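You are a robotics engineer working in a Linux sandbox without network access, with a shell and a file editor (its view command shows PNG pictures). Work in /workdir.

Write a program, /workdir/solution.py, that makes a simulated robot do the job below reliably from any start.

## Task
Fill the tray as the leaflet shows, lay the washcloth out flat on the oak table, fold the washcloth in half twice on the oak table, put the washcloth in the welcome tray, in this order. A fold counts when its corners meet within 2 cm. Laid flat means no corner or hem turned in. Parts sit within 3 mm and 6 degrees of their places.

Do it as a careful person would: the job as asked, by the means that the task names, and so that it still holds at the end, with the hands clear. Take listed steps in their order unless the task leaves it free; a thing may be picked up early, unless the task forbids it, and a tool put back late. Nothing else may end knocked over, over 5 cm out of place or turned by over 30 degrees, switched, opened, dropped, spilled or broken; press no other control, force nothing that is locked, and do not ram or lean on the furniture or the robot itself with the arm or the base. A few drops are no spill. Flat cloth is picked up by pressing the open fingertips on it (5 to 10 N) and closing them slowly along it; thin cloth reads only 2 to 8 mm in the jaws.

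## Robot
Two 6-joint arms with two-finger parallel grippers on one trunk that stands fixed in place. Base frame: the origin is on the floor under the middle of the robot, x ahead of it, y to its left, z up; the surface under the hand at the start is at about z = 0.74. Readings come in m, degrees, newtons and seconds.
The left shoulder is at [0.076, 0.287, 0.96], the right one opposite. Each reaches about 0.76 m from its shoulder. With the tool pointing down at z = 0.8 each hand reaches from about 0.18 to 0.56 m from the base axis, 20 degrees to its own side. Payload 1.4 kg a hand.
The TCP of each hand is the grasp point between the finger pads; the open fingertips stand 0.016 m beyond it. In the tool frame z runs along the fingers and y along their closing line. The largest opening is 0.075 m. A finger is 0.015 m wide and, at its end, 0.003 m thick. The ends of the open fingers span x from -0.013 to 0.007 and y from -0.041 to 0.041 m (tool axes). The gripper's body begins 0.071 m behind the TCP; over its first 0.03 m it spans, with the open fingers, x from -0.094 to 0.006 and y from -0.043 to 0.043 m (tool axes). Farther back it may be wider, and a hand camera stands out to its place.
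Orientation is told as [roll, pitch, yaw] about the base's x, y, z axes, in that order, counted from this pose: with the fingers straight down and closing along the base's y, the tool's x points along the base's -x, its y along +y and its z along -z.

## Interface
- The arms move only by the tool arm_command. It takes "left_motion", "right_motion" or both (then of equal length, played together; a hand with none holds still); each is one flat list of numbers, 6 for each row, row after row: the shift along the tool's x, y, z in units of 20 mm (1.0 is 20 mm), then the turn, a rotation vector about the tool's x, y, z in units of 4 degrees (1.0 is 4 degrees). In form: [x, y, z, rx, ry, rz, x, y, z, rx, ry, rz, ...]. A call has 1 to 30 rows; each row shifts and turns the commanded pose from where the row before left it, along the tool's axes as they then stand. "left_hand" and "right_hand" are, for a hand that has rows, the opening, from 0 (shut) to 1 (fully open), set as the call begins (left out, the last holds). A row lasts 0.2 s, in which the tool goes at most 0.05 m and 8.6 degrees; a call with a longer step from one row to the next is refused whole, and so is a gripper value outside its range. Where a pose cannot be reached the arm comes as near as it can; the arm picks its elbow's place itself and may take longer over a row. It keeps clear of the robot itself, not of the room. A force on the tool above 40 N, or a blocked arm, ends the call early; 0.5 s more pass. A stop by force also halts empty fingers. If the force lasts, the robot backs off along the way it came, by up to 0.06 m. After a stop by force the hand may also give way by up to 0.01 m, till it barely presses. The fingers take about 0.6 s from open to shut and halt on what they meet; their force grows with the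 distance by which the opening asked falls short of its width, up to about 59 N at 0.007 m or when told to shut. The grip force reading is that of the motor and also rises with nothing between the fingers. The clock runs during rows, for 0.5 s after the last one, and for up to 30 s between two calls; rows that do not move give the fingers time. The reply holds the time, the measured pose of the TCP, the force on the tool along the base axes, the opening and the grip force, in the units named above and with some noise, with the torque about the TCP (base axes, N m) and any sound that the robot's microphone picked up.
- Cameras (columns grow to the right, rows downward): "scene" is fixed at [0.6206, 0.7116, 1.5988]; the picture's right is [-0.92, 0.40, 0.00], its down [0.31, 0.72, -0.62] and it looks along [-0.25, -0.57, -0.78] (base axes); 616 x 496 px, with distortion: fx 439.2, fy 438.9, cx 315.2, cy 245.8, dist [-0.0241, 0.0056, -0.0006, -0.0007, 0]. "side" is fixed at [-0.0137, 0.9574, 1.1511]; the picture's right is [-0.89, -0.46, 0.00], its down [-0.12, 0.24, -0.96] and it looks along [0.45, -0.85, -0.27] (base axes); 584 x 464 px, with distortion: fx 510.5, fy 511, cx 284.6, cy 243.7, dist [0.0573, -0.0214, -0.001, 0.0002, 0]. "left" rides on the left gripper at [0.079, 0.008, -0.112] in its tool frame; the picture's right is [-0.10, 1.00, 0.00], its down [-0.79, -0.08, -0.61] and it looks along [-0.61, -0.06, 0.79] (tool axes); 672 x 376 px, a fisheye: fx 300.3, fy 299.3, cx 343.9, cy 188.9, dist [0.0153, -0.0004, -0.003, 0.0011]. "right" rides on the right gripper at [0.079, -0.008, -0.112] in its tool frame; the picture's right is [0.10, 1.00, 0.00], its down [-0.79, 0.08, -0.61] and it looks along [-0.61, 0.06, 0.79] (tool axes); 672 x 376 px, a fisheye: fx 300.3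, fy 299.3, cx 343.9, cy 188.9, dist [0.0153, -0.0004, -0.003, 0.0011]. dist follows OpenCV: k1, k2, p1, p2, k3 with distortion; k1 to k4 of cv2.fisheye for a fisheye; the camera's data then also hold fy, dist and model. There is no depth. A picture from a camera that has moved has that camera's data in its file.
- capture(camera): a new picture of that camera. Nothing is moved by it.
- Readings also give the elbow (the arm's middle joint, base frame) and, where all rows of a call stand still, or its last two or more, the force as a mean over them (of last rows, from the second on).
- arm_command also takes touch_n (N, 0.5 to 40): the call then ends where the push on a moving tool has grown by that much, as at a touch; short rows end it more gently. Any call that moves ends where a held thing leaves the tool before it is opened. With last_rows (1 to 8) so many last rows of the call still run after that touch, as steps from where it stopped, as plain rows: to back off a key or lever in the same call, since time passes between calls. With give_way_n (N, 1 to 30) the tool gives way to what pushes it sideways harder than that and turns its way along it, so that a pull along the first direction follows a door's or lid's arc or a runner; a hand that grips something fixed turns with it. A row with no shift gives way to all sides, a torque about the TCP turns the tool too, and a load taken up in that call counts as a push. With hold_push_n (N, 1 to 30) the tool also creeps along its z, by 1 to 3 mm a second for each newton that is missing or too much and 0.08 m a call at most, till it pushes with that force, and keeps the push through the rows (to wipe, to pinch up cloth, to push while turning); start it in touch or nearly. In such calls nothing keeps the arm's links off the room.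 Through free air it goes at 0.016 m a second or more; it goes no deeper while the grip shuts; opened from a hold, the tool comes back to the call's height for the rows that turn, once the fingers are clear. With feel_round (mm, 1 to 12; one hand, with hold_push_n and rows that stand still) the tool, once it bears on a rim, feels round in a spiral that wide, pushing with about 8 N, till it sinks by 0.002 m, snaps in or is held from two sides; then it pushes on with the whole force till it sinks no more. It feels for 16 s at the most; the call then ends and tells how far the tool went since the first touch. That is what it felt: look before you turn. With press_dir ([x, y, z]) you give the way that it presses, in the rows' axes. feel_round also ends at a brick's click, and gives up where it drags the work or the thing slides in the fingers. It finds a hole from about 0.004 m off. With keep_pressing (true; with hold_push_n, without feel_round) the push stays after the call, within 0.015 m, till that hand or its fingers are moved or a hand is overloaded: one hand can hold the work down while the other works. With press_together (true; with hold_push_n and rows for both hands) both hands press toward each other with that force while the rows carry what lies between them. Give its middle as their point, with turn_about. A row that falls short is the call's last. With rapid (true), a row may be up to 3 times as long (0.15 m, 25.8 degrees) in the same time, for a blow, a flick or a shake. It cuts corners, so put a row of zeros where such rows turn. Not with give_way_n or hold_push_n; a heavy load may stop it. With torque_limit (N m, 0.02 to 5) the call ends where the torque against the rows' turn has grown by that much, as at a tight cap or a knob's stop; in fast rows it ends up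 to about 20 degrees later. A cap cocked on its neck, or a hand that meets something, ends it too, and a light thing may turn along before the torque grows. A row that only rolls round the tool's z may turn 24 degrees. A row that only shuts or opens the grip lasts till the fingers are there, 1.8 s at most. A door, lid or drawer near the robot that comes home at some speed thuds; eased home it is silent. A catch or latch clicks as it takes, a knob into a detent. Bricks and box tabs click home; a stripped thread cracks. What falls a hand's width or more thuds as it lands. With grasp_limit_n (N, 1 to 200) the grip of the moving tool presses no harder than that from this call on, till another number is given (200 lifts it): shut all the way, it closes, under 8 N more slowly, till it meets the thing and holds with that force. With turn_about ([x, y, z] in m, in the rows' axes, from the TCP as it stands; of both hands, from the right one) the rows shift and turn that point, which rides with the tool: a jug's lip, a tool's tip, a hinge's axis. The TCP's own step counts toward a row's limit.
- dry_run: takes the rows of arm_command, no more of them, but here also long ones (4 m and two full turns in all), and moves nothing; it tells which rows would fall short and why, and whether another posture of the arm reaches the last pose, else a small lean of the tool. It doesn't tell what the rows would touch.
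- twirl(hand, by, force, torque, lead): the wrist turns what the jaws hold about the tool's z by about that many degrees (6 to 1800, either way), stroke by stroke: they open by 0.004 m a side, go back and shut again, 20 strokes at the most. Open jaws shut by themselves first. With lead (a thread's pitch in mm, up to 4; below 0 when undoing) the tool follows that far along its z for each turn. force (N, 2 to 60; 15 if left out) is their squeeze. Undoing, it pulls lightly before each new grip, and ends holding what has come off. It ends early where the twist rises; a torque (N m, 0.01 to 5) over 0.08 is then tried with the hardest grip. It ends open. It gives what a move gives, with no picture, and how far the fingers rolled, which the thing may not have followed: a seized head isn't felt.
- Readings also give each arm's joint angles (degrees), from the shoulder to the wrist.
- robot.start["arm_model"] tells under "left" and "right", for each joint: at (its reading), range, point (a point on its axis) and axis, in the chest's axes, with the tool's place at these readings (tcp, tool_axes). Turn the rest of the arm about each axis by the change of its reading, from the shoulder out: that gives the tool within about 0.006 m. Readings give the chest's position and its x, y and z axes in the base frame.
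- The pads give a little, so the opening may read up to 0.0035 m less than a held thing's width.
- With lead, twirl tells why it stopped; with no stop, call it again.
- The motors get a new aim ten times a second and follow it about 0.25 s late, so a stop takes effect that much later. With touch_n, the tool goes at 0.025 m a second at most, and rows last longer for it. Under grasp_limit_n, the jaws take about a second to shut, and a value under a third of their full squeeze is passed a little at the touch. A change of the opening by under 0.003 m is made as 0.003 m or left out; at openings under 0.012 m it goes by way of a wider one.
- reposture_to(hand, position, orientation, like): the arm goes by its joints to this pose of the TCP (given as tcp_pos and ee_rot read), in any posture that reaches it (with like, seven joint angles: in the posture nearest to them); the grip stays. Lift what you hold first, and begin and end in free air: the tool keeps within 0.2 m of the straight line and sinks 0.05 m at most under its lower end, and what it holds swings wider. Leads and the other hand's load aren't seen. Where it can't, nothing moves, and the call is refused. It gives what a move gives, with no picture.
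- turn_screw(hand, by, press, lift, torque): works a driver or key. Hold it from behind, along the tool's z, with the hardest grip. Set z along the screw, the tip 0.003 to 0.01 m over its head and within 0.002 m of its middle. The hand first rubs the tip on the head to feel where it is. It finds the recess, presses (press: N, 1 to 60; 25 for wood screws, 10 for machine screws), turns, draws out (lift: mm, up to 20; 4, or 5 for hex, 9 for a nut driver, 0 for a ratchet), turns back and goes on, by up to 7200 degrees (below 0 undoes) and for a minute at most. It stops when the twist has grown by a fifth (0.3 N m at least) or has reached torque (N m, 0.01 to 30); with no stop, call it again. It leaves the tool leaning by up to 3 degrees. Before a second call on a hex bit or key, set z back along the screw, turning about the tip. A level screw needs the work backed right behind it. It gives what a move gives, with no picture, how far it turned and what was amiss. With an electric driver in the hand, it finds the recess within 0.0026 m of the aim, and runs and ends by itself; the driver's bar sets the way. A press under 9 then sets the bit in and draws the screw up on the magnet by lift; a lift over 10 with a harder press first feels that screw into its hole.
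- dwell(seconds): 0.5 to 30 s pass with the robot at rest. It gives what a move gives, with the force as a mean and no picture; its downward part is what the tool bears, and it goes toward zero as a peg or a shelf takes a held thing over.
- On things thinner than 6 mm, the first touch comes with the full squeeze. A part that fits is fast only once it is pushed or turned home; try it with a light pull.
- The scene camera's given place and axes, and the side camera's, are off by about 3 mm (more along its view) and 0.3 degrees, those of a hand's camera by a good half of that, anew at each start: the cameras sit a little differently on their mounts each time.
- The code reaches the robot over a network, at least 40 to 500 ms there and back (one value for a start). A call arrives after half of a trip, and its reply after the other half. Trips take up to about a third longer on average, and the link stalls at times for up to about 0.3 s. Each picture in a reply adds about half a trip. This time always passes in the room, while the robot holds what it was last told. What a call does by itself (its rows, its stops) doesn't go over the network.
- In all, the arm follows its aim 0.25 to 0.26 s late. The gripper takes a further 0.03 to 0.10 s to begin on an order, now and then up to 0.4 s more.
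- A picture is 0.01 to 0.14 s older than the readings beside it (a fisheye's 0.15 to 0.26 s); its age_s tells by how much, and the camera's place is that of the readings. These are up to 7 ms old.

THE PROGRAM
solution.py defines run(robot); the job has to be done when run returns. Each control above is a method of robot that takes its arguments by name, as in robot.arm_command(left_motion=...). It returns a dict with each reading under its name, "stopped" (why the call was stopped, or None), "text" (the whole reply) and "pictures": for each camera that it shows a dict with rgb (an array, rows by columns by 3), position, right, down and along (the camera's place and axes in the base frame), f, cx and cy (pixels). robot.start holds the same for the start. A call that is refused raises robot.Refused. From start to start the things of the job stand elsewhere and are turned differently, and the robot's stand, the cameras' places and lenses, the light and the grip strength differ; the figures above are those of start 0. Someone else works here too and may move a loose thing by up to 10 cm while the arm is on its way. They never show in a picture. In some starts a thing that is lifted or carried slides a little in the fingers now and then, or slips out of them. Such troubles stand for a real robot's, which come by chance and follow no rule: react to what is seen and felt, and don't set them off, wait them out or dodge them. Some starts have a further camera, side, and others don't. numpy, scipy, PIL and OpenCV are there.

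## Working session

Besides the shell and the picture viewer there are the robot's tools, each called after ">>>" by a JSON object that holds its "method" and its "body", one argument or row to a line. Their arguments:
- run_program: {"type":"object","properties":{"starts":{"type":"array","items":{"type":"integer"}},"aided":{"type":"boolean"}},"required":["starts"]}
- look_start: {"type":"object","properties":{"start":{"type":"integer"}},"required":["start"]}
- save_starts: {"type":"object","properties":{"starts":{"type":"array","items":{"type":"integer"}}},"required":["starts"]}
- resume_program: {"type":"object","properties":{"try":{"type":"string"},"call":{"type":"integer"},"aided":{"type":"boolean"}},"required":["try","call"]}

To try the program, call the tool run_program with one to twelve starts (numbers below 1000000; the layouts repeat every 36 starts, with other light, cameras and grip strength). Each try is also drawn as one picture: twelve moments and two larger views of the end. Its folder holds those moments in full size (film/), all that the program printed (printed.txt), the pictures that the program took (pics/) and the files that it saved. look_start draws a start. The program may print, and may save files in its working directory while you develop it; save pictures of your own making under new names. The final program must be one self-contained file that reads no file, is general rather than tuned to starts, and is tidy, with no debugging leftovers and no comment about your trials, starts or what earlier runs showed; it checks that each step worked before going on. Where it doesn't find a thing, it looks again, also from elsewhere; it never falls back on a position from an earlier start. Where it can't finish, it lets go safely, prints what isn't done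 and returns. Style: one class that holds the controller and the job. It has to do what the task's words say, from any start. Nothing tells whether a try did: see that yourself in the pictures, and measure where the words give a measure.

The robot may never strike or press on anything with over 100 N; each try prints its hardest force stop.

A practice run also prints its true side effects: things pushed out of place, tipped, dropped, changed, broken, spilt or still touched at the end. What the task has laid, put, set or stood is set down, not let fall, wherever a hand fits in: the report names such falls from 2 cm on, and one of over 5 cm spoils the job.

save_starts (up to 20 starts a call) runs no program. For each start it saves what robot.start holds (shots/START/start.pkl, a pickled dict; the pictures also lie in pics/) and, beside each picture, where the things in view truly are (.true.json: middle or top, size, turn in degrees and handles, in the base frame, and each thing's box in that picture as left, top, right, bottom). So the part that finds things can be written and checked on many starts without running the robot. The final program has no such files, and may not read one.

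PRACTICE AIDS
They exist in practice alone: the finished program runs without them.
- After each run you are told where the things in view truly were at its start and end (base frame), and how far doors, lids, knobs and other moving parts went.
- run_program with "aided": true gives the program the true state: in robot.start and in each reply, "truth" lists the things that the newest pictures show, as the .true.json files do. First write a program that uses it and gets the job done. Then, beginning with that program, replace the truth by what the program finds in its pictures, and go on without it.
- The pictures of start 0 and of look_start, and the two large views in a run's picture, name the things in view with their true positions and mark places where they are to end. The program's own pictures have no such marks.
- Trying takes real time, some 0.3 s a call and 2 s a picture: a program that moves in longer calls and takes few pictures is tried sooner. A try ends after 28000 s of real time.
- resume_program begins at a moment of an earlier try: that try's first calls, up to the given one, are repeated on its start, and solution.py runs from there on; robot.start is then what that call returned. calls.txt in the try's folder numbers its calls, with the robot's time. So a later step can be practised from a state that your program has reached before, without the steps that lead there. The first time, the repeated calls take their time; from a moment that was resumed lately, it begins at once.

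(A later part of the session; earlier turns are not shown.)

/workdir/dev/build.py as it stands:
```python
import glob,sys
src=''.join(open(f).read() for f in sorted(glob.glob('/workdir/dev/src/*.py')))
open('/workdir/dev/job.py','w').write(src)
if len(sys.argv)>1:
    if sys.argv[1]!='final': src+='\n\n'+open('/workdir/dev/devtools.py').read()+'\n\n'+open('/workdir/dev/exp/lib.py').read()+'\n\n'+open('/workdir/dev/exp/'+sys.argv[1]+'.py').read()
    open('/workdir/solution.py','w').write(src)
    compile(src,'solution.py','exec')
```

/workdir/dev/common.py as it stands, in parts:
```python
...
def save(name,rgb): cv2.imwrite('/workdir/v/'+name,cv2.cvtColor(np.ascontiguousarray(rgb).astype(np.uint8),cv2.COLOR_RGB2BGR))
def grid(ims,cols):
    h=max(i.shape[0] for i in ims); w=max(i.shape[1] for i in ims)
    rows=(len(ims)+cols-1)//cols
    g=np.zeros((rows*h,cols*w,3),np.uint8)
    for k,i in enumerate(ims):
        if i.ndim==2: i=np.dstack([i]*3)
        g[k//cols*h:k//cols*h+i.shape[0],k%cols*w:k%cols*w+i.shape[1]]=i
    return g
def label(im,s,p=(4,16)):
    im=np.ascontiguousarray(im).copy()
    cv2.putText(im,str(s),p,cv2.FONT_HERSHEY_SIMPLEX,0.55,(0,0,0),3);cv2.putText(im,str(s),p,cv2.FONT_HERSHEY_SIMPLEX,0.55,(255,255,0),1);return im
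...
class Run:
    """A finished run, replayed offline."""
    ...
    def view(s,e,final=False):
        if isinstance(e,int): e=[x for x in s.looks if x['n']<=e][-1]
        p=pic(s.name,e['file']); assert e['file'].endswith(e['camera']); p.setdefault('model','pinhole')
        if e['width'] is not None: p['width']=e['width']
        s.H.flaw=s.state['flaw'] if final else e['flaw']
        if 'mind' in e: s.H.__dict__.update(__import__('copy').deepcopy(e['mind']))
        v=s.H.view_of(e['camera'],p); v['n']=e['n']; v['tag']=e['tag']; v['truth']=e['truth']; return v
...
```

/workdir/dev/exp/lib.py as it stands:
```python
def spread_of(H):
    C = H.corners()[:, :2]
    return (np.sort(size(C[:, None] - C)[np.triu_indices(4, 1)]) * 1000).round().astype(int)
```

```bash
cd /workdir/dev; cat src/c_sight.py
```

```text
    # ------------------------------------------------------------------ cameras

    @staticmethod
    def given_axes(picture):
        return Rotation.from_matrix(np.array([picture["right"], picture["down"], picture["along"]]).T).as_matrix()

    def camera_pose(self, hand, place, axes):
        offset, facing_axes = self.mount[hand]
        return place + axes @ offset, axes @ facing_axes

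    def view_of(self, camera, picture):
        """A picture with its camera's true pose and a mask of the pixels that show the room."""
        view = dict(picture, camera=camera, place=np.array(picture["position"]), axes=self.given_axes(picture))
        view["free"] = np.ones(picture["rgb"].shape[:2], bool)
        if camera in HANDS:
            offset, facing_axes = self.mount[camera]
            tool_axes = view["axes"] @ facing_axes.T
            view["q"] = self.solve(camera, view["place"] - tool_axes @ offset, tool_axes)
            view["tool"] = self.true_pose(camera, view["q"])
            view["place"], view["axes"] = self.camera_pose(camera, *view["tool"])
            view["free"] = self.free_pixels(camera, view.setdefault("width", self.width(camera)))
        return view

    def look(self, camera):
        return self.view_of(camera, self.robot.capture(camera=camera)["pictures"][camera])

    def free_pixels(self, hand, width):
        """Pixels of a hand's camera that lie inside its lens circle and beside its gripper."""
        lens = self.robot.start["pictures"][hand]
        view = dict(lens, place=self.mount[hand][0], axes=self.mount[hand][1])
        free = np.zeros(lens["rgb"].shape[:2], np.uint8)
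        cv2.circle(free, (int(lens["cx"]), int(lens["cy"])), 322, 1, -1)
        blade = np.array([[0.007, 0.004, 0.014], [0.009, 0.008, -0.02], [0.010, 0.026, -0.06], [0.010, 0.029, -0.072],
                          [-0.07, 0.02, -0.072], [-0.07, 0, -0.07], [-0.02, 0, 0], [-0.007, 0, 0.016], [0.005, 0, 0.017]])
        for side in (-1, 1):
            outline = self.project(view, (blade + [0, width / 2, 0]) * [1, side, 1])
            cv2.fillPoly(free, [np.round(outline).astype(np.int32)], 0)
        cv2.rectangle(free, (150, 272), (550, free.shape[0]), 0, -1)
        return cv2.erode(free, np.ones((9, 9), np.uint8)) > 0

    @staticmethod
    def project(view, points):
        """Pixels of points in the room."""
        local = (np.asarray(points, float) - view["place"]) @ view["axes"]
        x, y, z, k = local[..., 0], local[..., 1], local[..., 2], view["dist"]
        if view["model"] == "fisheye":
            r = np.hypot(x, y) + 1e-12
            angle = np.arctan2(r, z)
            a2 = angle * angle
            scale = angle * (1 + a2 * (k[0] + a2 * (k[1] + a2 * (k[2] + a2 * k[3])))) / r
            x, y = x * scale, y * scale
        else:
            x, y = x / np.maximum(z, 1e-3), y / np.maximum(z, 1e-3)
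            r2 = np.minimum(x * x + y * y, 2)
            scale = 1 + r2 * (k[0] + r2 * (k[1] + r2 * k[4]))
            x, y = (x * scale + 2 * k[2] * x * y + k[3] * (r2 + 2 * x * x),
                    y * scale + k[2] * (r2 + 2 * y * y) + 2 * k[3] * x * y)
        return np.stack([view["f"] * x + view["cx"], view["fy"] * y + view["cy"]], -1)

    @staticmethod
    def rays(view, pixels):
        """Unit directions in the room of pixels."""
        flat = np.asarray(pixels, float).reshape(-1, 1, 2)
        lens = np.array([[view["f"], 0, view["cx"]], [0, view["fy"], view["cy"]], [0, 0, 1]])
        undo = cv2.fisheye.undistortPoints if view["model"] == "fisheye" else cv2.undistortPoints
        plane = undo(flat, lens, np.array(view["dist"], float))[:, 0]
        return (unit(np.c_[plane, np.ones(len(plane))]) @ view["axes"].T).reshape(np.shape(pixels)[:-1] + (3,))

    def on_level(self, view, pixels, z):
        """Points at height z that pixels show."""
        rays = self.rays(view, pixels)
        return view["place"] + rays * ((z - view["place"][2]) / np.minimum(rays[..., 2:], -1e-3))

    @staticmethod
    def sample(image, pixels):
        """Interpolated values of an image at pixels of any shape; zero outside it."""
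        shape = pixels.shape[:-1]
        flat = pixels.reshape(-1, 2).astype(np.float32)
        grid = np.resize(flat, (len(flat) // 1024 + 1, 1024, 2))
        values = cv2.remap(image.astype(np.float32, copy=False), grid, None, cv2.INTER_LINEAR)
        return values.reshape((-1,) + image.shape[2:])[:len(flat)].reshape(shape + image.shape[2:])

    @staticmethod
    def clear(view, pixels):
        """Which of these pixels show the room."""
        limit = np.array(view["free"].shape[::-1]) - 1
        column, row = np.moveaxis(np.clip(np.round(pixels), 0, limit).astype(int), -1, 0)
        return view["free"][row, column] & ((pixels >= 0) & (pixels <= limit)).all(-1)

    @staticmethod
    def level_grid(low, high, z, cell):
        """Points of a level raster; the first index runs along x, the second along y."""
        x, y = np.meshgrid(np.arange(low[0], high[0], cell), np.arange(low[1], high[1], cell), indexing="ij")
        return np.stack([x, y, np.full_like(x, z)], -1)

    def tints(self, view):
        """Per pixel: redness, blueness and brightness, as logarithms relative to the oak."""
        if "tints" not in view:
            log = np.log(cv2.GaussianBlur(view["rgb"].astype(np.float32), (0, 0), 0.7) + 6)
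            tints = np.dstack([log[..., 0] - log[..., 1], log[..., 2] - log[..., 1], log[..., 1]])
            pixels = self.project(view, self.level_grid((0.25, -0.45), (0.7, 0.6), TABLE, 0.01))
            found = self.sample(tints, pixels)[self.clear(view, pixels)]
            oak = found[(abs(found[:, 0] - 0.17) < 0.17) & (abs(found[:, 1] + 0.32) < 0.2) & (found[:, 2] > 4)]
            known = self.oak.setdefault(view["camera"], [])
            if len(oak) > 100:
                known.append(np.median(oak[oak[:, 2] >= np.percentile(oak[:, 2], 40)], 0))
            view["tints"] = tints - np.median(known or [(0.17, -0.3, 5.2)], 0).astype(np.float32)
        return view["tints"]

    # ------------------------------------------------------------------ the tray, and the arms' flaws

    def tray_points(self, local, tray=None):
        """Points of the tray's frame in the room."""
        x, y, yaw = self.tray if tray is None else tray
        return np.asarray(local, float) @ turn([0, 0, yaw]).T + [x, y, TABLE]

    def tray_local(self, points):
        """Points of the room in the tray's frame."""
        return (points - self.tray_points([0, 0, 0])) @ turn([0, 0, self.tray[2]])

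    @staticmethod
    def tray_edges():
        """Points on the edges of the tray's top, their directions off the top, and which are its outline."""
        points, normals, outer = [], [], []
        for (middle, half_x, half_y), sign, step in (((0, 0.1497, 0.1046), 1, 0.006), (BAY, -1, 0.006), (RECESS, -1, 0.004)):
            for nx, ny in ((1, 0), (-1, 0), (0, 1), (0, -1)):
                run = half_y if nx else half_x
                for t in np.linspace(0.004 - run, run - 0.004, int(2 * run / step)):
                    points.append([middle + nx * half_x + abs(ny) * t, ny * half_y + abs(nx) * t, TRAY_TOP])
                    normals.append([sign * nx, sign * ny, 0])
                    outer.append(sign > 0)
        for y, out in itertools.product(HOLE_Y, toward(np.arange(24) * 15.0)):
            points.append(HOLE_R * out + [HOLE_X, y, TRAY_TOP])
            normals.append(-out)
            outer.append(False)
        return np.array(points), np.array(normals, float), np.array(outer)

    @staticmethod
    def slopes(view, blur):
        """Gradients of brightness and of redness, relative to the local level."""
        image = cv2.GaussianBlur(view["rgb"].astype(np.float32), (0, 0), blur)
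        level = cv2.GaussianBlur(image, (0, 0), 6) + 8
        slope = np.stack([cv2.Sobel(image, cv2.CV_32F, 1, 0), cv2.Sobel(image, cv2.CV_32F, 0, 1)], -2) / (8 * level[..., None, :])
        return [slope @ np.float32(mix) * view["free"][..., None] for mix in ([0.4, 0.45, 0.15], [1.3, -1.7, -0.1])]

    def edge_pixels(self, view, points, normals, tangents):
        """Pixels of edge points and the unit normals of those edges in the picture."""
        pixels = self.project(view, points)
        along = self.project(view, points + 1e-3 * tangents) - pixels
        across = unit(along[:, ::-1] * [1, -1])
        off = self.project(view, points + 1e-3 * normals) - pixels
        return pixels, across * np.sign((off * across).sum(1))[:, None]

    @staticmethod
    def peaks(response, offsets):
        """Offset and strength of the best ridge in each column; strength 0 where it lies at an end."""
        best = (response * np.exp(-0.5 * (offsets[:, None] / offsets[-1]) ** 2)).argmax(0)
        height = response[best, np.arange(response.shape[1])]
        weight = np.clip(response - 0.6 * height, 0, None) * (abs(offsets[:, None] - offsets[best]) <= 1.5)
        inside = (best > 0) & (best < len(offsets) - 1)
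        return (weight * offsets[:, None]).sum(0) / (weight.sum(0) + 1e-9), height * inside

    def fit_to_tray(self, view, search=0.0, leeway=(0.015, 0.1)):
        """The camera pose under which the tray's edges match the picture, or None.

        search is how many degrees to hunt around first; leeway is the trust in the given pose (m, rad).
        """
        local, normals, outer = self.tray_edges()
        points, normals = self.tray_points(local), normals @ turn([0, 0, self.tray[2]]).T
        tangents = np.cross(normals, UP)
        against_table = outer & (((view["place"] - points) * normals).sum(1) < 0.01)
        hidden = self.gap(points + np.arange(0.004, 0.12, 0.008)[:, None, None] * unit(view["place"] - points)).min(0) < 0
        fit = dict(view)

        def response(slopes, pixels, across):
            bright, red = (-(self.sample(slope, pixels) * across).sum(-1) for slope in slopes)
            return np.where(against_table, red, bright)

        if search:
            slopes, best = self.slopes(view, 2.0), -np.inf
            angles = np.radians(np.arange(-search, search + 0.1, 0.5))
            for roll in np.radians(np.arange(-(search // 3), search // 3 + 1) * 2):
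                trial = dict(view, axes=view["axes"] @ turn([0, 0, roll]))
                pixels, across = self.edge_pixels(trial, points, normals, tangents)
                du, dv = ((self.project(dict(trial, axes=trial["axes"] @ turn(d)), points) - pixels) / 0.01
                          for d in ([0.01, 0, 0], [0, 0.01, 0]))
                shifted = pixels + angles[:, None, None, None] * du + angles[:, None, None] * dv
                score = np.tanh(response(slopes, shifted, across) / 0.05).sum(-1)
                if score.max() > best:
                    i, j = np.unravel_index(score.argmax(), score.shape)
                    best, fit["axes"] = score.max(), trial["axes"] @ turn([angles[i], angles[j], 0])
        slopes = self.slopes(view, 0.8)
        prior = np.diag(np.repeat(leeway, 3) ** -2.0)
        for reach in (7, 5, 4, 3, 2.5, 2, 2):
            pixels, across = self.edge_pixels(fit, points, normals, tangents)
            offsets = np.arange(-reach, reach + 0.01, 0.25)
            miss, strength = self.peaks(response(slopes, pixels + offsets[:, None, None] * across, across), offsets)
            seen = self.clear(view, pixels) & ~hidden
            usable = seen & (strength > 0.025)
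            effect = np.stack([((self.project(dict(fit, place=fit["place"] + d[:3], axes=turn(d[3:]) @ fit["axes"]), points)
                                 - pixels) * across).sum(1) / 1e-4 for d in np.eye(6) * 1e-4], 1)
            drift = np.r_[fit["place"] - view["place"], twist(fit["axes"] @ view["axes"].T)]
            weight = usable * 2.0
            for _ in range(6):
                information = effect.T @ (effect * weight[:, None])
                change = np.linalg.solve(information + prior, effect.T @ (weight * miss) - prior @ drift)
                rest = miss - effect @ change
                weight = 2 * usable / (1 + (4 * rest / reach) ** 2)
            fit["place"], fit["axes"] = fit["place"] + change[:3], turn(change[3:]) @ fit["axes"]
        fit["information"], fit["matched"], fit["seen"] = information, (usable & (abs(rest) < 1)).sum(), seen.sum()
        return fit if fit["matched"] > max(55, 0.48 * fit["seen"]) else None

    def spot_tray(self, *views):
        """Rough x, y and yaw of the tray from its colour against the oak, or None."""
        cell = 0.005
        grid = self.level_grid((0.1, -0.65), (0.85, 0.35), TABLE + TRAY_TOP, cell)
        votes, seen = np.zeros((2,) + grid.shape[:2])
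        for view in views:
            pixels = self.project(view, grid)
            red, blue, bright = np.moveaxis(self.sample(self.tints(view), pixels), -1, 0)
            teak = (red > 0.16) & (red < 0.62) & (blue < -0.03) & (bright > -1.7)
            oak = (abs(red) < 0.1) & (abs(blue) < 0.15) & (bright > -0.6)
            votes += self.clear(view, pixels) * (1.0 * teak - oak)
            seen += self.clear(view, pixels) & (teak | oak)
        x, y = np.meshgrid(np.arange(-44, 45) * cell, np.arange(-44, 45) * cell, indexing="ij")
        best = (0.4, None)
        for yaw in np.radians(np.arange(-30, 31, 3)):
            beyond = np.maximum(abs(x * np.cos(yaw) + y * np.sin(yaw)) - TRAY_HALF[0], abs(y * np.cos(yaw) - x * np.sin(yaw)) - TRAY_HALF[1])
            inside, ring = beyond < 0, (beyond > 0.005) & (beyond < 0.035)
            score = cv2.filter2D(votes / np.maximum(seen, 1), -1, inside / inside.sum() - 0.5 * ring / ring.sum(), borderType=cv2.BORDER_CONSTANT)
            if score.max() > best[0]:
                best = score.max(), np.r_[grid.reshape(-1, 3)[score.argmax(), :2], yaw]
        return best[1]

    def learn_from(self, view, search=0.0):
        """Fit a hand's picture to the tray and keep it for the calibration."""
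        fit = self.fit_to_tray(view, search)
        if fit is not None:
            spread = 4 * np.linalg.inv(fit["information"] + np.eye(6)) + np.diag([0.0005] * 3 + [0.0012] * 3) ** 2
            frame = turn([0, 0, self.tray[2]])
            self.sightings.append(dict(
                hand=view["camera"], q=view["q"], place=frame.T @ (fit["place"] - self.tray_points([0, 0, 0])),
                axes=frame.T @ fit["axes"], weight=np.linalg.cholesky(np.linalg.inv(spread)).T))
        return fit

    def calibrate(self):
        """The flaws of both arms and the tray's pose that best explain all sightings of the tray."""
        count = len(FLAW_MEAN)
        groups = {hand: {key: np.array([s[key] for s in self.sightings if s["hand"] == hand])
                         for key in ("q", "place", "axes", "weight")} for hand in HANDS}

        def residuals(x):
            parts = [x[3:]]
            for k, (hand, group) in enumerate(groups.items()):
                if len(group["q"]):
                    flaw = FLAW_MEAN + FLAW_SPREAD * x[3 + k * count:3 + (k + 1) * count]
                    place, axes = self.camera_pose(hand, *self.true_pose(hand, group["q"], flaw))
                    seen_axes = turn([0, 0, x[2]]) @ group["axes"]
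                    miss = np.c_[self.tray_points(group["place"], x[:3]) - place, twist(seen_axes @ axes.transpose(0, 2, 1))]
                    parts.append((group["weight"] @ miss[..., None]).ravel())
            return np.concatenate(parts)

        start = np.concatenate([self.tray] + [(self.flaw[hand] - FLAW_MEAN) / FLAW_SPREAD for hand in HANDS])
        scale = np.r_[0.005, 0.005, 0.01, np.ones(2 * count)]
        x = optimize.least_squares(residuals, start, x_scale=scale, loss="soft_l1", f_scale=2.5, max_nfev=12).x
        self.tray = x[:3]
        for k, hand in enumerate(HANDS):
            self.flaw[hand] = FLAW_MEAN + FLAW_SPREAD * x[3 + k * count:3 + (k + 1) * count]
```

```bash
cd /workdir/dev; cat src/f_find.py; sed -n '/^\[144/,/^\[212/p' ../runs/073_start373/notes.txt | cut -c1-150
```

```text
    # ------------------------------------------------------------------ finding the parts

    def likeness(self, view, name):
        """Per pixel, from 0 to 1: how much it has the colour of a thing."""
        if view.get("sought") != name:
            red, blue, bright = np.moveaxis(self.tints(view), -1, 0)
            off_wood = red + blue
            if name == "yellow flask":
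                like = ramp(-off_wood, 0.12, 0.3) * ramp(red, 0.05, 0.15)
            elif name == "pink flask":
                like = ramp(off_wood, 0.18, 0.38) * ramp(red - blue, 0, 0.15) * ramp(blue, -0.25, -0.1)
            elif name == "blue flask":
                like = ramp(blue - red, 0.25, 0.45) * ramp(off_wood, 0.35, 0.25) * ramp(bright, -0.1, -0.4)
            elif name == "soap":
                like = ramp(-off_wood, 0.07, 0.18) * ramp(red, 0.08, 0)
            elif name == "flower":
                like = ramp(-off_wood, 0.15, 0.35) * ramp(red, -0.05, -0.2)
            elif name == "cloth":
                like = ramp(off_wood, 0.3, 0.5) * ramp(blue - red, 0.05, 0.2) * ramp(blue, 0.25, 0.4)
            elif name == "vase":
                around = cv2.morphologyEx(bright, cv2.MORPH_CLOSE, np.ones((91, 91), np.uint8))
                like = ramp(around - bright, 0.35, 0.7) * ramp(red, 0.25, 0.15) * ramp(abs(off_wood), 0.3, 0.2) * ramp(blue - red, 0.55, 0.4)
            else:
                like = ramp(abs(off_wood), 0.25, 0.15) * ramp(abs(red), 0.3, 0.2)
            view.update(sought=name, likeness=np.float32(like))
        return view["likeness"]

    def pinholes(self, view):
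        """Per pixel, from 0 to 1: how much it is a small dark hole in a lighter face."""
        bright = np.ascontiguousarray(self.tints(view)[..., 2])
        lines = [np.ones((1, 15)), np.ones((15, 1)), np.eye(11), np.eye(11)[::-1]]
        around = np.min([cv2.morphologyEx(bright, cv2.MORPH_CLOSE, np.uint8(line)) for line in lines], 0)
        return cv2.dilate(np.float32(ramp(around - bright, 0.15, 0.6)), np.ones((5, 5), np.uint8))

    def mark(self, view, name, place, axes, reach):
        """A part's mark: its point, the shift in pixels at which a picture shows it, and how it stands out (-inf if out of sight)."""
        height, radius, tint = PARTS[name]["mark"]
        point = place + height * axes[:, 2]
        sight = unit(view["place"] - point)
        if sight @ axes[:, 2] < 0.15 or not self.in_sight(view, point[None])[0]:
            return point, np.zeros(2), -np.inf
        circle = radius * toward(np.arange(12) * 30.0)[:, :2] @ np.linalg.svd([sight if name == "flower" else axes[:, 2]])[2][1:]
        marks = np.linspace(-reach, reach, 2 * int(min(2 * reach, 16)) + 1)
        shifts = np.stack(np.meshgrid(marks, marks), -1).reshape(-1, 1, 2)
        inner, outer = (self.sample(self.tints(view), self.project(view, point + ring) + shifts)
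                        for ring in (np.concatenate([0.2 * circle[::3], 0.6 * circle]), 1.5 * circle))
        depth = np.partition(outer[..., tint], 2, axis=1)[:, 2] - inner[..., tint].mean(1)
        if name == "flower":
            depth *= 2 * ramp(np.median(inner[..., 2], 1) - outer[..., 2].max(1), -0.7, -0.45)
        weight = np.clip(depth - 0.6 * depth.max(), 1e-9, None) * (size(shifts[:, 0] - shifts[depth.argmax()]) < 5)
        return point, weight @ shifts[:, 0] / weight.sum(), depth.max()

    def outline(self, view, name, place, axes):
        """Where a part's tinted surface ends in a picture: points, outward normals and lengths; and its facets."""
        part = PARTS[name]
        points = place + part["mesh"] @ axes.T
        pixels = self.project(view, points)
        after, beside = np.roll(points, -1, 1), np.roll(pixels, -1, 1)
        one, two = beside[1:] - pixels[:-1], pixels[1:] - beside[:-1]
        area = (one[..., 1] * two[..., 0] - one[..., 0] * two[..., 1]) / 2
        shown = np.int8((area > 0) & part["tinted"][:, None])
        rings, sides = np.diff(np.pad(shown, ((1, 1), (0, 0))), axis=0), np.roll(shown, 1, 1) - shown
        middles = np.concatenate([((points + after) / 2)[rings != 0], ((points[:-1] + points[1:]) / 2)[sides != 0]])
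        along = np.concatenate([((beside - pixels) * rings[..., None])[rings != 0],
                                ((pixels[1:] - pixels[:-1]) * sides[..., None])[sides != 0]])
        facets = ((points[:-1] + after[1:]) / 2)[shown > 0]
        lengths, areas = size(along), area[shown > 0]
        if part["crown"] is not None and (view["place"] - place) @ axes[:, 2] > part["crown"][0, 2]:
            cover = np.zeros(view["free"].shape, np.float32)
            cv2.fillConvexPoly(cover, cv2.convexHull(np.int32(self.project(view, place + part["crown"] @ axes.T))), 1)
            lengths = lengths * (1 - self.sample(cover, self.project(view, middles)))
            areas = areas * (1 - self.sample(cover, self.project(view, facets)))
        return middles, unit(along[:, ::-1] * [-1, 1]), lengths * self.in_sight(view, middles), facets, areas * self.in_sight(view, facets)

    def in_sight(self, view, points):
        """Which points are in a picture's free pixels and neither behind the tray nor inside the seated vase."""
        rays = view["place"] - points
        rise = (TABLE + TRAY_TOP - points[:, 2:]) / np.maximum(rays[:, 2:], 1e-3)
        local = self.tray_local(points + rise * rays)
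        over_tray = (abs(local[:, :2]) < TRAY_HALF).all(1) & ~(abs(local[:, :2] - (BAY[0], 0)) < BAY[1:]).all(1)
        hidden = over_tray & (rise[:, 0] > 0)
        if "vase" in self.seated:
            within = points - self.seat("vase")[0]
            hidden |= (size(within[:, :2]) < 0.012) & (within[:, 2] < VASE_HEIGHT - 0.0005)
        return self.clear(view, self.project(view, points)) & ~hidden

    def steps(self, view, name, pixels, normals, reach):
        """How far along the normals a part's edge lies from these pixels, and how clear it is."""
        if "smooth" not in view:
            view["smooth"] = cv2.GaussianBlur(view["rgb"].astype(np.float32), (0, 0), 0.7)
        offsets = np.linspace(-reach, reach, 25)
        half = max(0.75, reach / 6)
        inner, outer = (pixels + (offsets + shift)[:, None, None] * normals for shift in (-half, half))
        colours = [self.sample(view["smooth"], side) for side in (inner, outer)]
        response = size(colours[0] - colours[1]) / (size(colours[0] + colours[1]).mean(0) / 2 + 20)
        mix = PARTS[name]["mix"]
        if mix is not None:
            fall = (self.sample(self.tints(view), inner) - self.sample(self.tints(view), outer)) @ np.float32(mix)
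            response = np.sqrt(response * np.clip(fall, 0, None))
            if reach > 3:
                response *= 0.2 + 0.8 * self.sample(self.likeness(view, name), inner - 1.5 * normals)
        return self.peaks(response, offsets)

    def evidence(self, view, name, place, axes, reach):
        """Points of a part's outline and mark, directions in the picture, how far off they show, their sizes and clearness."""
        points, normals, lengths = self.outline(view, name, place, axes)[:3]
        miss = strength = np.zeros(len(points))
        if lengths.sum() > 10:
            miss, strength = self.steps(view, name, self.project(view, points), normals, reach)
        rows = [(points, normals, miss, np.minimum(lengths, 8), ramp(strength, 0.02, 0.08))]
        if PARTS[name]["mark"]:
            point, shift, depth = self.mark(view, name, place, axes, reach)
            if np.isfinite(depth):
                rows.append(([point] * 2, np.eye(2), shift, np.full(2, 6 / size(point - view["place"])), np.full(2, ramp(depth, 0.2, MARKED))))
        return [np.concatenate(column) for column in zip(*rows)]

    def fit_part(self, views, name, place, axes, leeway, reaches=(10, 6, 4, 2.5, 2)):
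        """The pose near a guess at which a part's outline matches the pictures, and how well it does (0 to 1).

        leeway holds, as columns, the shifts and turns by which the guess may be off.
        """
        pivot = PARTS[name]["balls"][:, :3].mean(0)
        middle, first, moved = place + axes @ pivot, axes, np.zeros(leeway.shape[1])
        if not views:
            return place, axes, 0.0
        for reach in reaches:
            rows = []
            for view in views:
                points, normals, miss, lengths, clear = self.evidence(view, name, place, axes, reach)
                shifts = leeway[:3].T[:, None] + np.cross(leeway[3:].T[:, None], points - place - axes @ pivot)
                effect = ((self.project(view, points + 0.01 * shifts) - self.project(view, points)) * normals).sum(-1).T / 0.01
                rows.append((effect, miss, lengths, lengths * clear))
            effect, miss, lengths, weight = (np.concatenate(column) for column in zip(*rows))
            trust = weight
            for _ in range(4):
                change = np.linalg.solve(effect.T @ (effect * trust[:, None] / 8) + np.eye(len(moved)), effect.T @ (trust * miss / 8) - moved)
                rest = miss - effect @ change
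                trust = weight / (1 + (3 * rest / reach) ** 2)
            moved += change
            axes = turn(leeway[3:] @ moved) @ first
            place = middle + leeway[:3] @ moved - axes @ pivot
        alike, whole = self.coverage(views, name, place, axes) + (18, 30)
        return place, axes, float(weight @ ramp(abs(rest), 1.6, 0.8) / max(lengths.sum(), 40) * ramp(alike / whole, 0.1, 0.6))

    def coverage(self, views, name, place, axes):
        """How many of the pixels that a part would cover have its colour, and how many it would cover."""
        counts = np.zeros(2)
        for view in views:
            facets, areas = self.outline(view, name, place, axes)[3:]
            if len(facets):
                counts += areas @ self.sample(self.likeness(view, name), self.project(view, facets)), areas.sum()
        return counts

    @staticmethod
    def resting(name, axes, shift=0.01, settle=0.0):
        """The leeway of a part that rests on a level face; settle lets it sink, rise and lean."""
        spins = PARTS[name]["square"] or abs(axes[2, 2]) < 0.9
        return np.diag([shift, shift, 0.0007 + settle, 0.005 + 15 * settle, 0.005 + 15 * settle, 0.3 * spins + 1e-6])

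    def floor(self, xy):
        """Height of the table, the tray's top or the bay's floor at a spot."""
        local = self.tray_local(spot(xy, TABLE))
        if (abs(local[:2] - (BAY[0], 0)) < BAY[1:]).all():
            return TABLE + BAY_FLOOR
        return TABLE + TRAY_TOP * (abs(local[:2]) < TRAY_HALF).all()

    @staticmethod
    def attitudes(name, fallen):
        """The axes with which a part may rest."""
        upright = [turn(np.radians(yaw) * UP) for yaw in (range(0, 90 if name == "block" else 180, 22) if PARTS[name]["square"] else [0])]
        if name == "soap":
            return upright + [axes @ turn([np.pi / 2, 0, 0]) for axes in upright * fallen]
        lean = turn([0, np.radians(75 if name == "flower" else 90), 0])
        lies = name == "flower" or fallen and name != "block"
        upright += [turn([np.pi, 0, 0])] * (fallen and name == "flower")
        return upright + [turn(np.radians(yaw) * UP) @ lean for yaw in range(0, 360 * lies, 15 if name == "flower" else 30)]

    def candidates(self, views, name, count=3):
        """Spots on the table at which the pictures agree in showing the colour of a part."""
        cell = 0.005
        heights = {"vase": (0.022, 0.036), "flower": (0.012,), "soap": (0.016,), "block": (0.028,)}.get(name, (0.012, 0.053))
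        grid = self.level_grid((0.15, -0.6), (0.82, 0.42), TABLE, cell)
        votes, seen = np.zeros((2, len(heights)) + grid.shape[:2])
        for view, (k, height) in itertools.product(views, enumerate(heights)):
            pixels = self.project(view, grid + height * UP)
            like = self.pinholes(view) if name == "block" else self.likeness(view, name)
            weight = self.clear(view, pixels) * np.minimum(1, 0.35 / size(grid - view["place"])) ** 2
            found = self.sample(cv2.GaussianBlur(like, (0, 0), 1.5), pixels)
            if name != "block":
                found = ndimage.gaussian_filter(found, 0.8) - ndimage.uniform_filter(found, 17)
            votes[k] += weight * found
            seen[k] += weight
        score = (votes / (seen + 0.15)).mean(0)
        if name == "block":
            score *= (abs(self.tray_local(grid)[..., :2]) > TRAY_HALF).any(-1)
        score *= grid[..., 0] < self.backdrop
        for other in self.things.keys() & {"soap"} - {name}:
            score *= size((grid - self.middle(other))[..., :2]) > 0.03
        spots = []
        for _ in range(count):
            best = grid.reshape(-1, 3)[score.argmax()]
            if score.max() > 0.04:
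                spots.append(best)
            score[size(grid - best) < 0.04] = 0
        return spots

    def open_end(self, views, place, axes):
        """The vase's pose, turned over if the pictures show its bore at the other end, and whether they show the bore."""
        poses = [(place, axes), (place + VASE_HEIGHT * axes[:, 2], axes * [1, -1, -1])]
        depths = [max(self.mark(view, "vase", *pose, 6)[2] for view in views) for pose in poses]
        if max(depths) > MARKED:
            return *poses[np.argmax(depths)], True
        return *poses[int(np.isfinite(depths[0]))], False

    def head_end(self, views, place, axes):
        """The flower's pose, turned end for end if it then accounts for more of the green in the pictures."""
        middle, swing = place + 0.0335 * axes[:, 2], turn(np.pi * (UP if abs(axes[2, 2]) < 0.9 else axes[:, 0]))
        other, leeway = swing @ axes, self.resting("flower", axes)
        poses = [(place, axes)] + [self.fit_part(views, "flower", middle + swing @ (place - middle) + shift * spot(other[:, 2], 0), other, leeway)[:2]
                                   for shift in (-0.015, 0, 0.015)]
        gains = np.array([self.coverage(views, "flower", *pose) @ (2, -1) for pose in poses])
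        return poses[gains.argmax() if gains.max() > gains[0] + 20 else 0]

    def find(self, views, name, fallen=False, clues=()):
        """The best pose of a part in these pictures, at a clue or elsewhere, with its match; None if nothing is like it."""
        part, found = PARTS[name], []
        pivot = part["balls"][:, :3].mean(0)
        for guess in self.candidates(views, name, 6 if name in ("vase", "block") else 3) + [spot(clue, TABLE) for clue in clues]:
            showing = [view for view in views if self.in_sight(view, guess + np.array([[0, 0, 0.03]]))[0]]
            showing = sorted(showing, key=lambda view: size(view["place"] - guess))[:4]
            trials = []
            for axes in self.attitudes(name, fallen) * bool(showing):
                mesh = part["mesh"] @ axes.T
                tinted = mesh[:-1][part["tinted"]].mean((0, 1))
                place = spot(guess - tinted, self.floor(guess) - mesh[..., 2].min())
                trials.append(self.fit_part(showing[:2], name, place, axes, self.resting(name, axes), (14, 8, 4)))
            for place, axes, _ in sorted(trials, key=lambda trial: -trial[2])[:3] * 4:
                spin = turn(self.dice.normal(0, 0.25) * UP)
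                place, axes = place + axes @ pivot - spin @ axes @ pivot + spot(self.dice.normal(0, 0.008, 2), 0), spin @ axes
                trials.append(self.fit_part(showing[:2], name, place, axes, self.resting(name, axes), (14, 8, 4)))
            for place, axes, _ in sorted(trials, key=lambda trial: -trial[2])[:3]:
                place, axes, _ = self.fit_part(showing, name, place, axes, self.resting(name, axes), (6, 4, 2.5, 2))
                if name == "flower":
                    place, axes = self.head_end(showing, place, axes)
                matches = [self.fit_part([view], name, place, axes, self.resting(name, axes) / 5, (4, 2.5, 2))[2] for view in showing]
                match = np.mean(sorted(matches)[-3:])
                if name == "block":
                    match *= 0.3 + 0.7 * ramp(max(self.mark(view, name, place, axes, 4)[2] for view in showing), 0.2, MARKED)
                if name == "vase":
                    place, axes, sure = self.open_end(showing, place, axes)
                    match *= 1 if sure else 0.6 if fallen else 0.3
                found.append((place, axes, match * (0.85 if name == "soap" and abs(axes[2, 2]) < 0.9 else 1)))
        return max(found, key=lambda trial: trial[2], default=None)
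[144 t=222] plan vase True right 0.6387 pitch -24.95 yaw 2.496
[146 t=225]   track vase True [-2.1  1.3  0. ] err [-2.1 -2.   0.2]
[148 t=226]   track vase True [ 0.5 -1.8  0. ] err [-1.6 -3.8  0.2]
[156 t=240]   load 1 [-1.4 -1.   1.1] [-0.1 -0.2  0. ] w 31.1 
[159 t=243] TROUBLE the vase and its place are not to be made out
[160 t=246]    true [-3. -7. 28.  1.] -> [-5. -6. 81.  1.]
[163 t=249]   load 1 [-0.1  0.1  0.3] [ 0.1  0.3 -0.1] w 31.1 
[171 t=258]   track vase False [0. 0. 0.] err [ -5.2 -48.3   6.2]
[171 t=258] search vase
[184 t=288] plan vase False left 3.834 pitch 45.05 yaw 44.99
[186 t=296]   track vase True [-6.8 -1.   0. ] err [-5.5  2.1 -7.3]
[188 t=297]   track vase True [-2.7 -7.8  0. ] err [-9.6 -4.4 -7.3]
[198 t=312]   load 1 [ 0.7 -0.   8.4] [0.7 5.6 0.8] w 28.5 
[206 t=320]   track vase True [8.9 6.  0. ] err [4.6 2.7 0. ]
[206 t=320] plan vase True right 0.7212 pitch -25 yaw -5.309
[209 t=329]   track vase True [-5.6  1.5  0. ] err [-1.   4.2  0. ]
[211 t=330]   track vase False [0. 0. 0.] err [-1.   4.2  0. ]
[212 t=332] search vase
```

```bash
cd /workdir/dev; python3 build.py >/dev/null; cat > t130.py <<'E'
from common import *
import sys
R=Run(sys.argv[1]); ns=list(map(int,sys.argv[2].split(',')))
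ims=[]
for n in ns:
    v=R.view(n); ims.append(label(v['rgb'],f"{v['n']} {v['camera']} {v['tag']}"))
save('a.png',grid(ims,2))
E
python3 t130.py 073_start373 148,156,158,159,171,209,211,215
```

```text
(no output)
```

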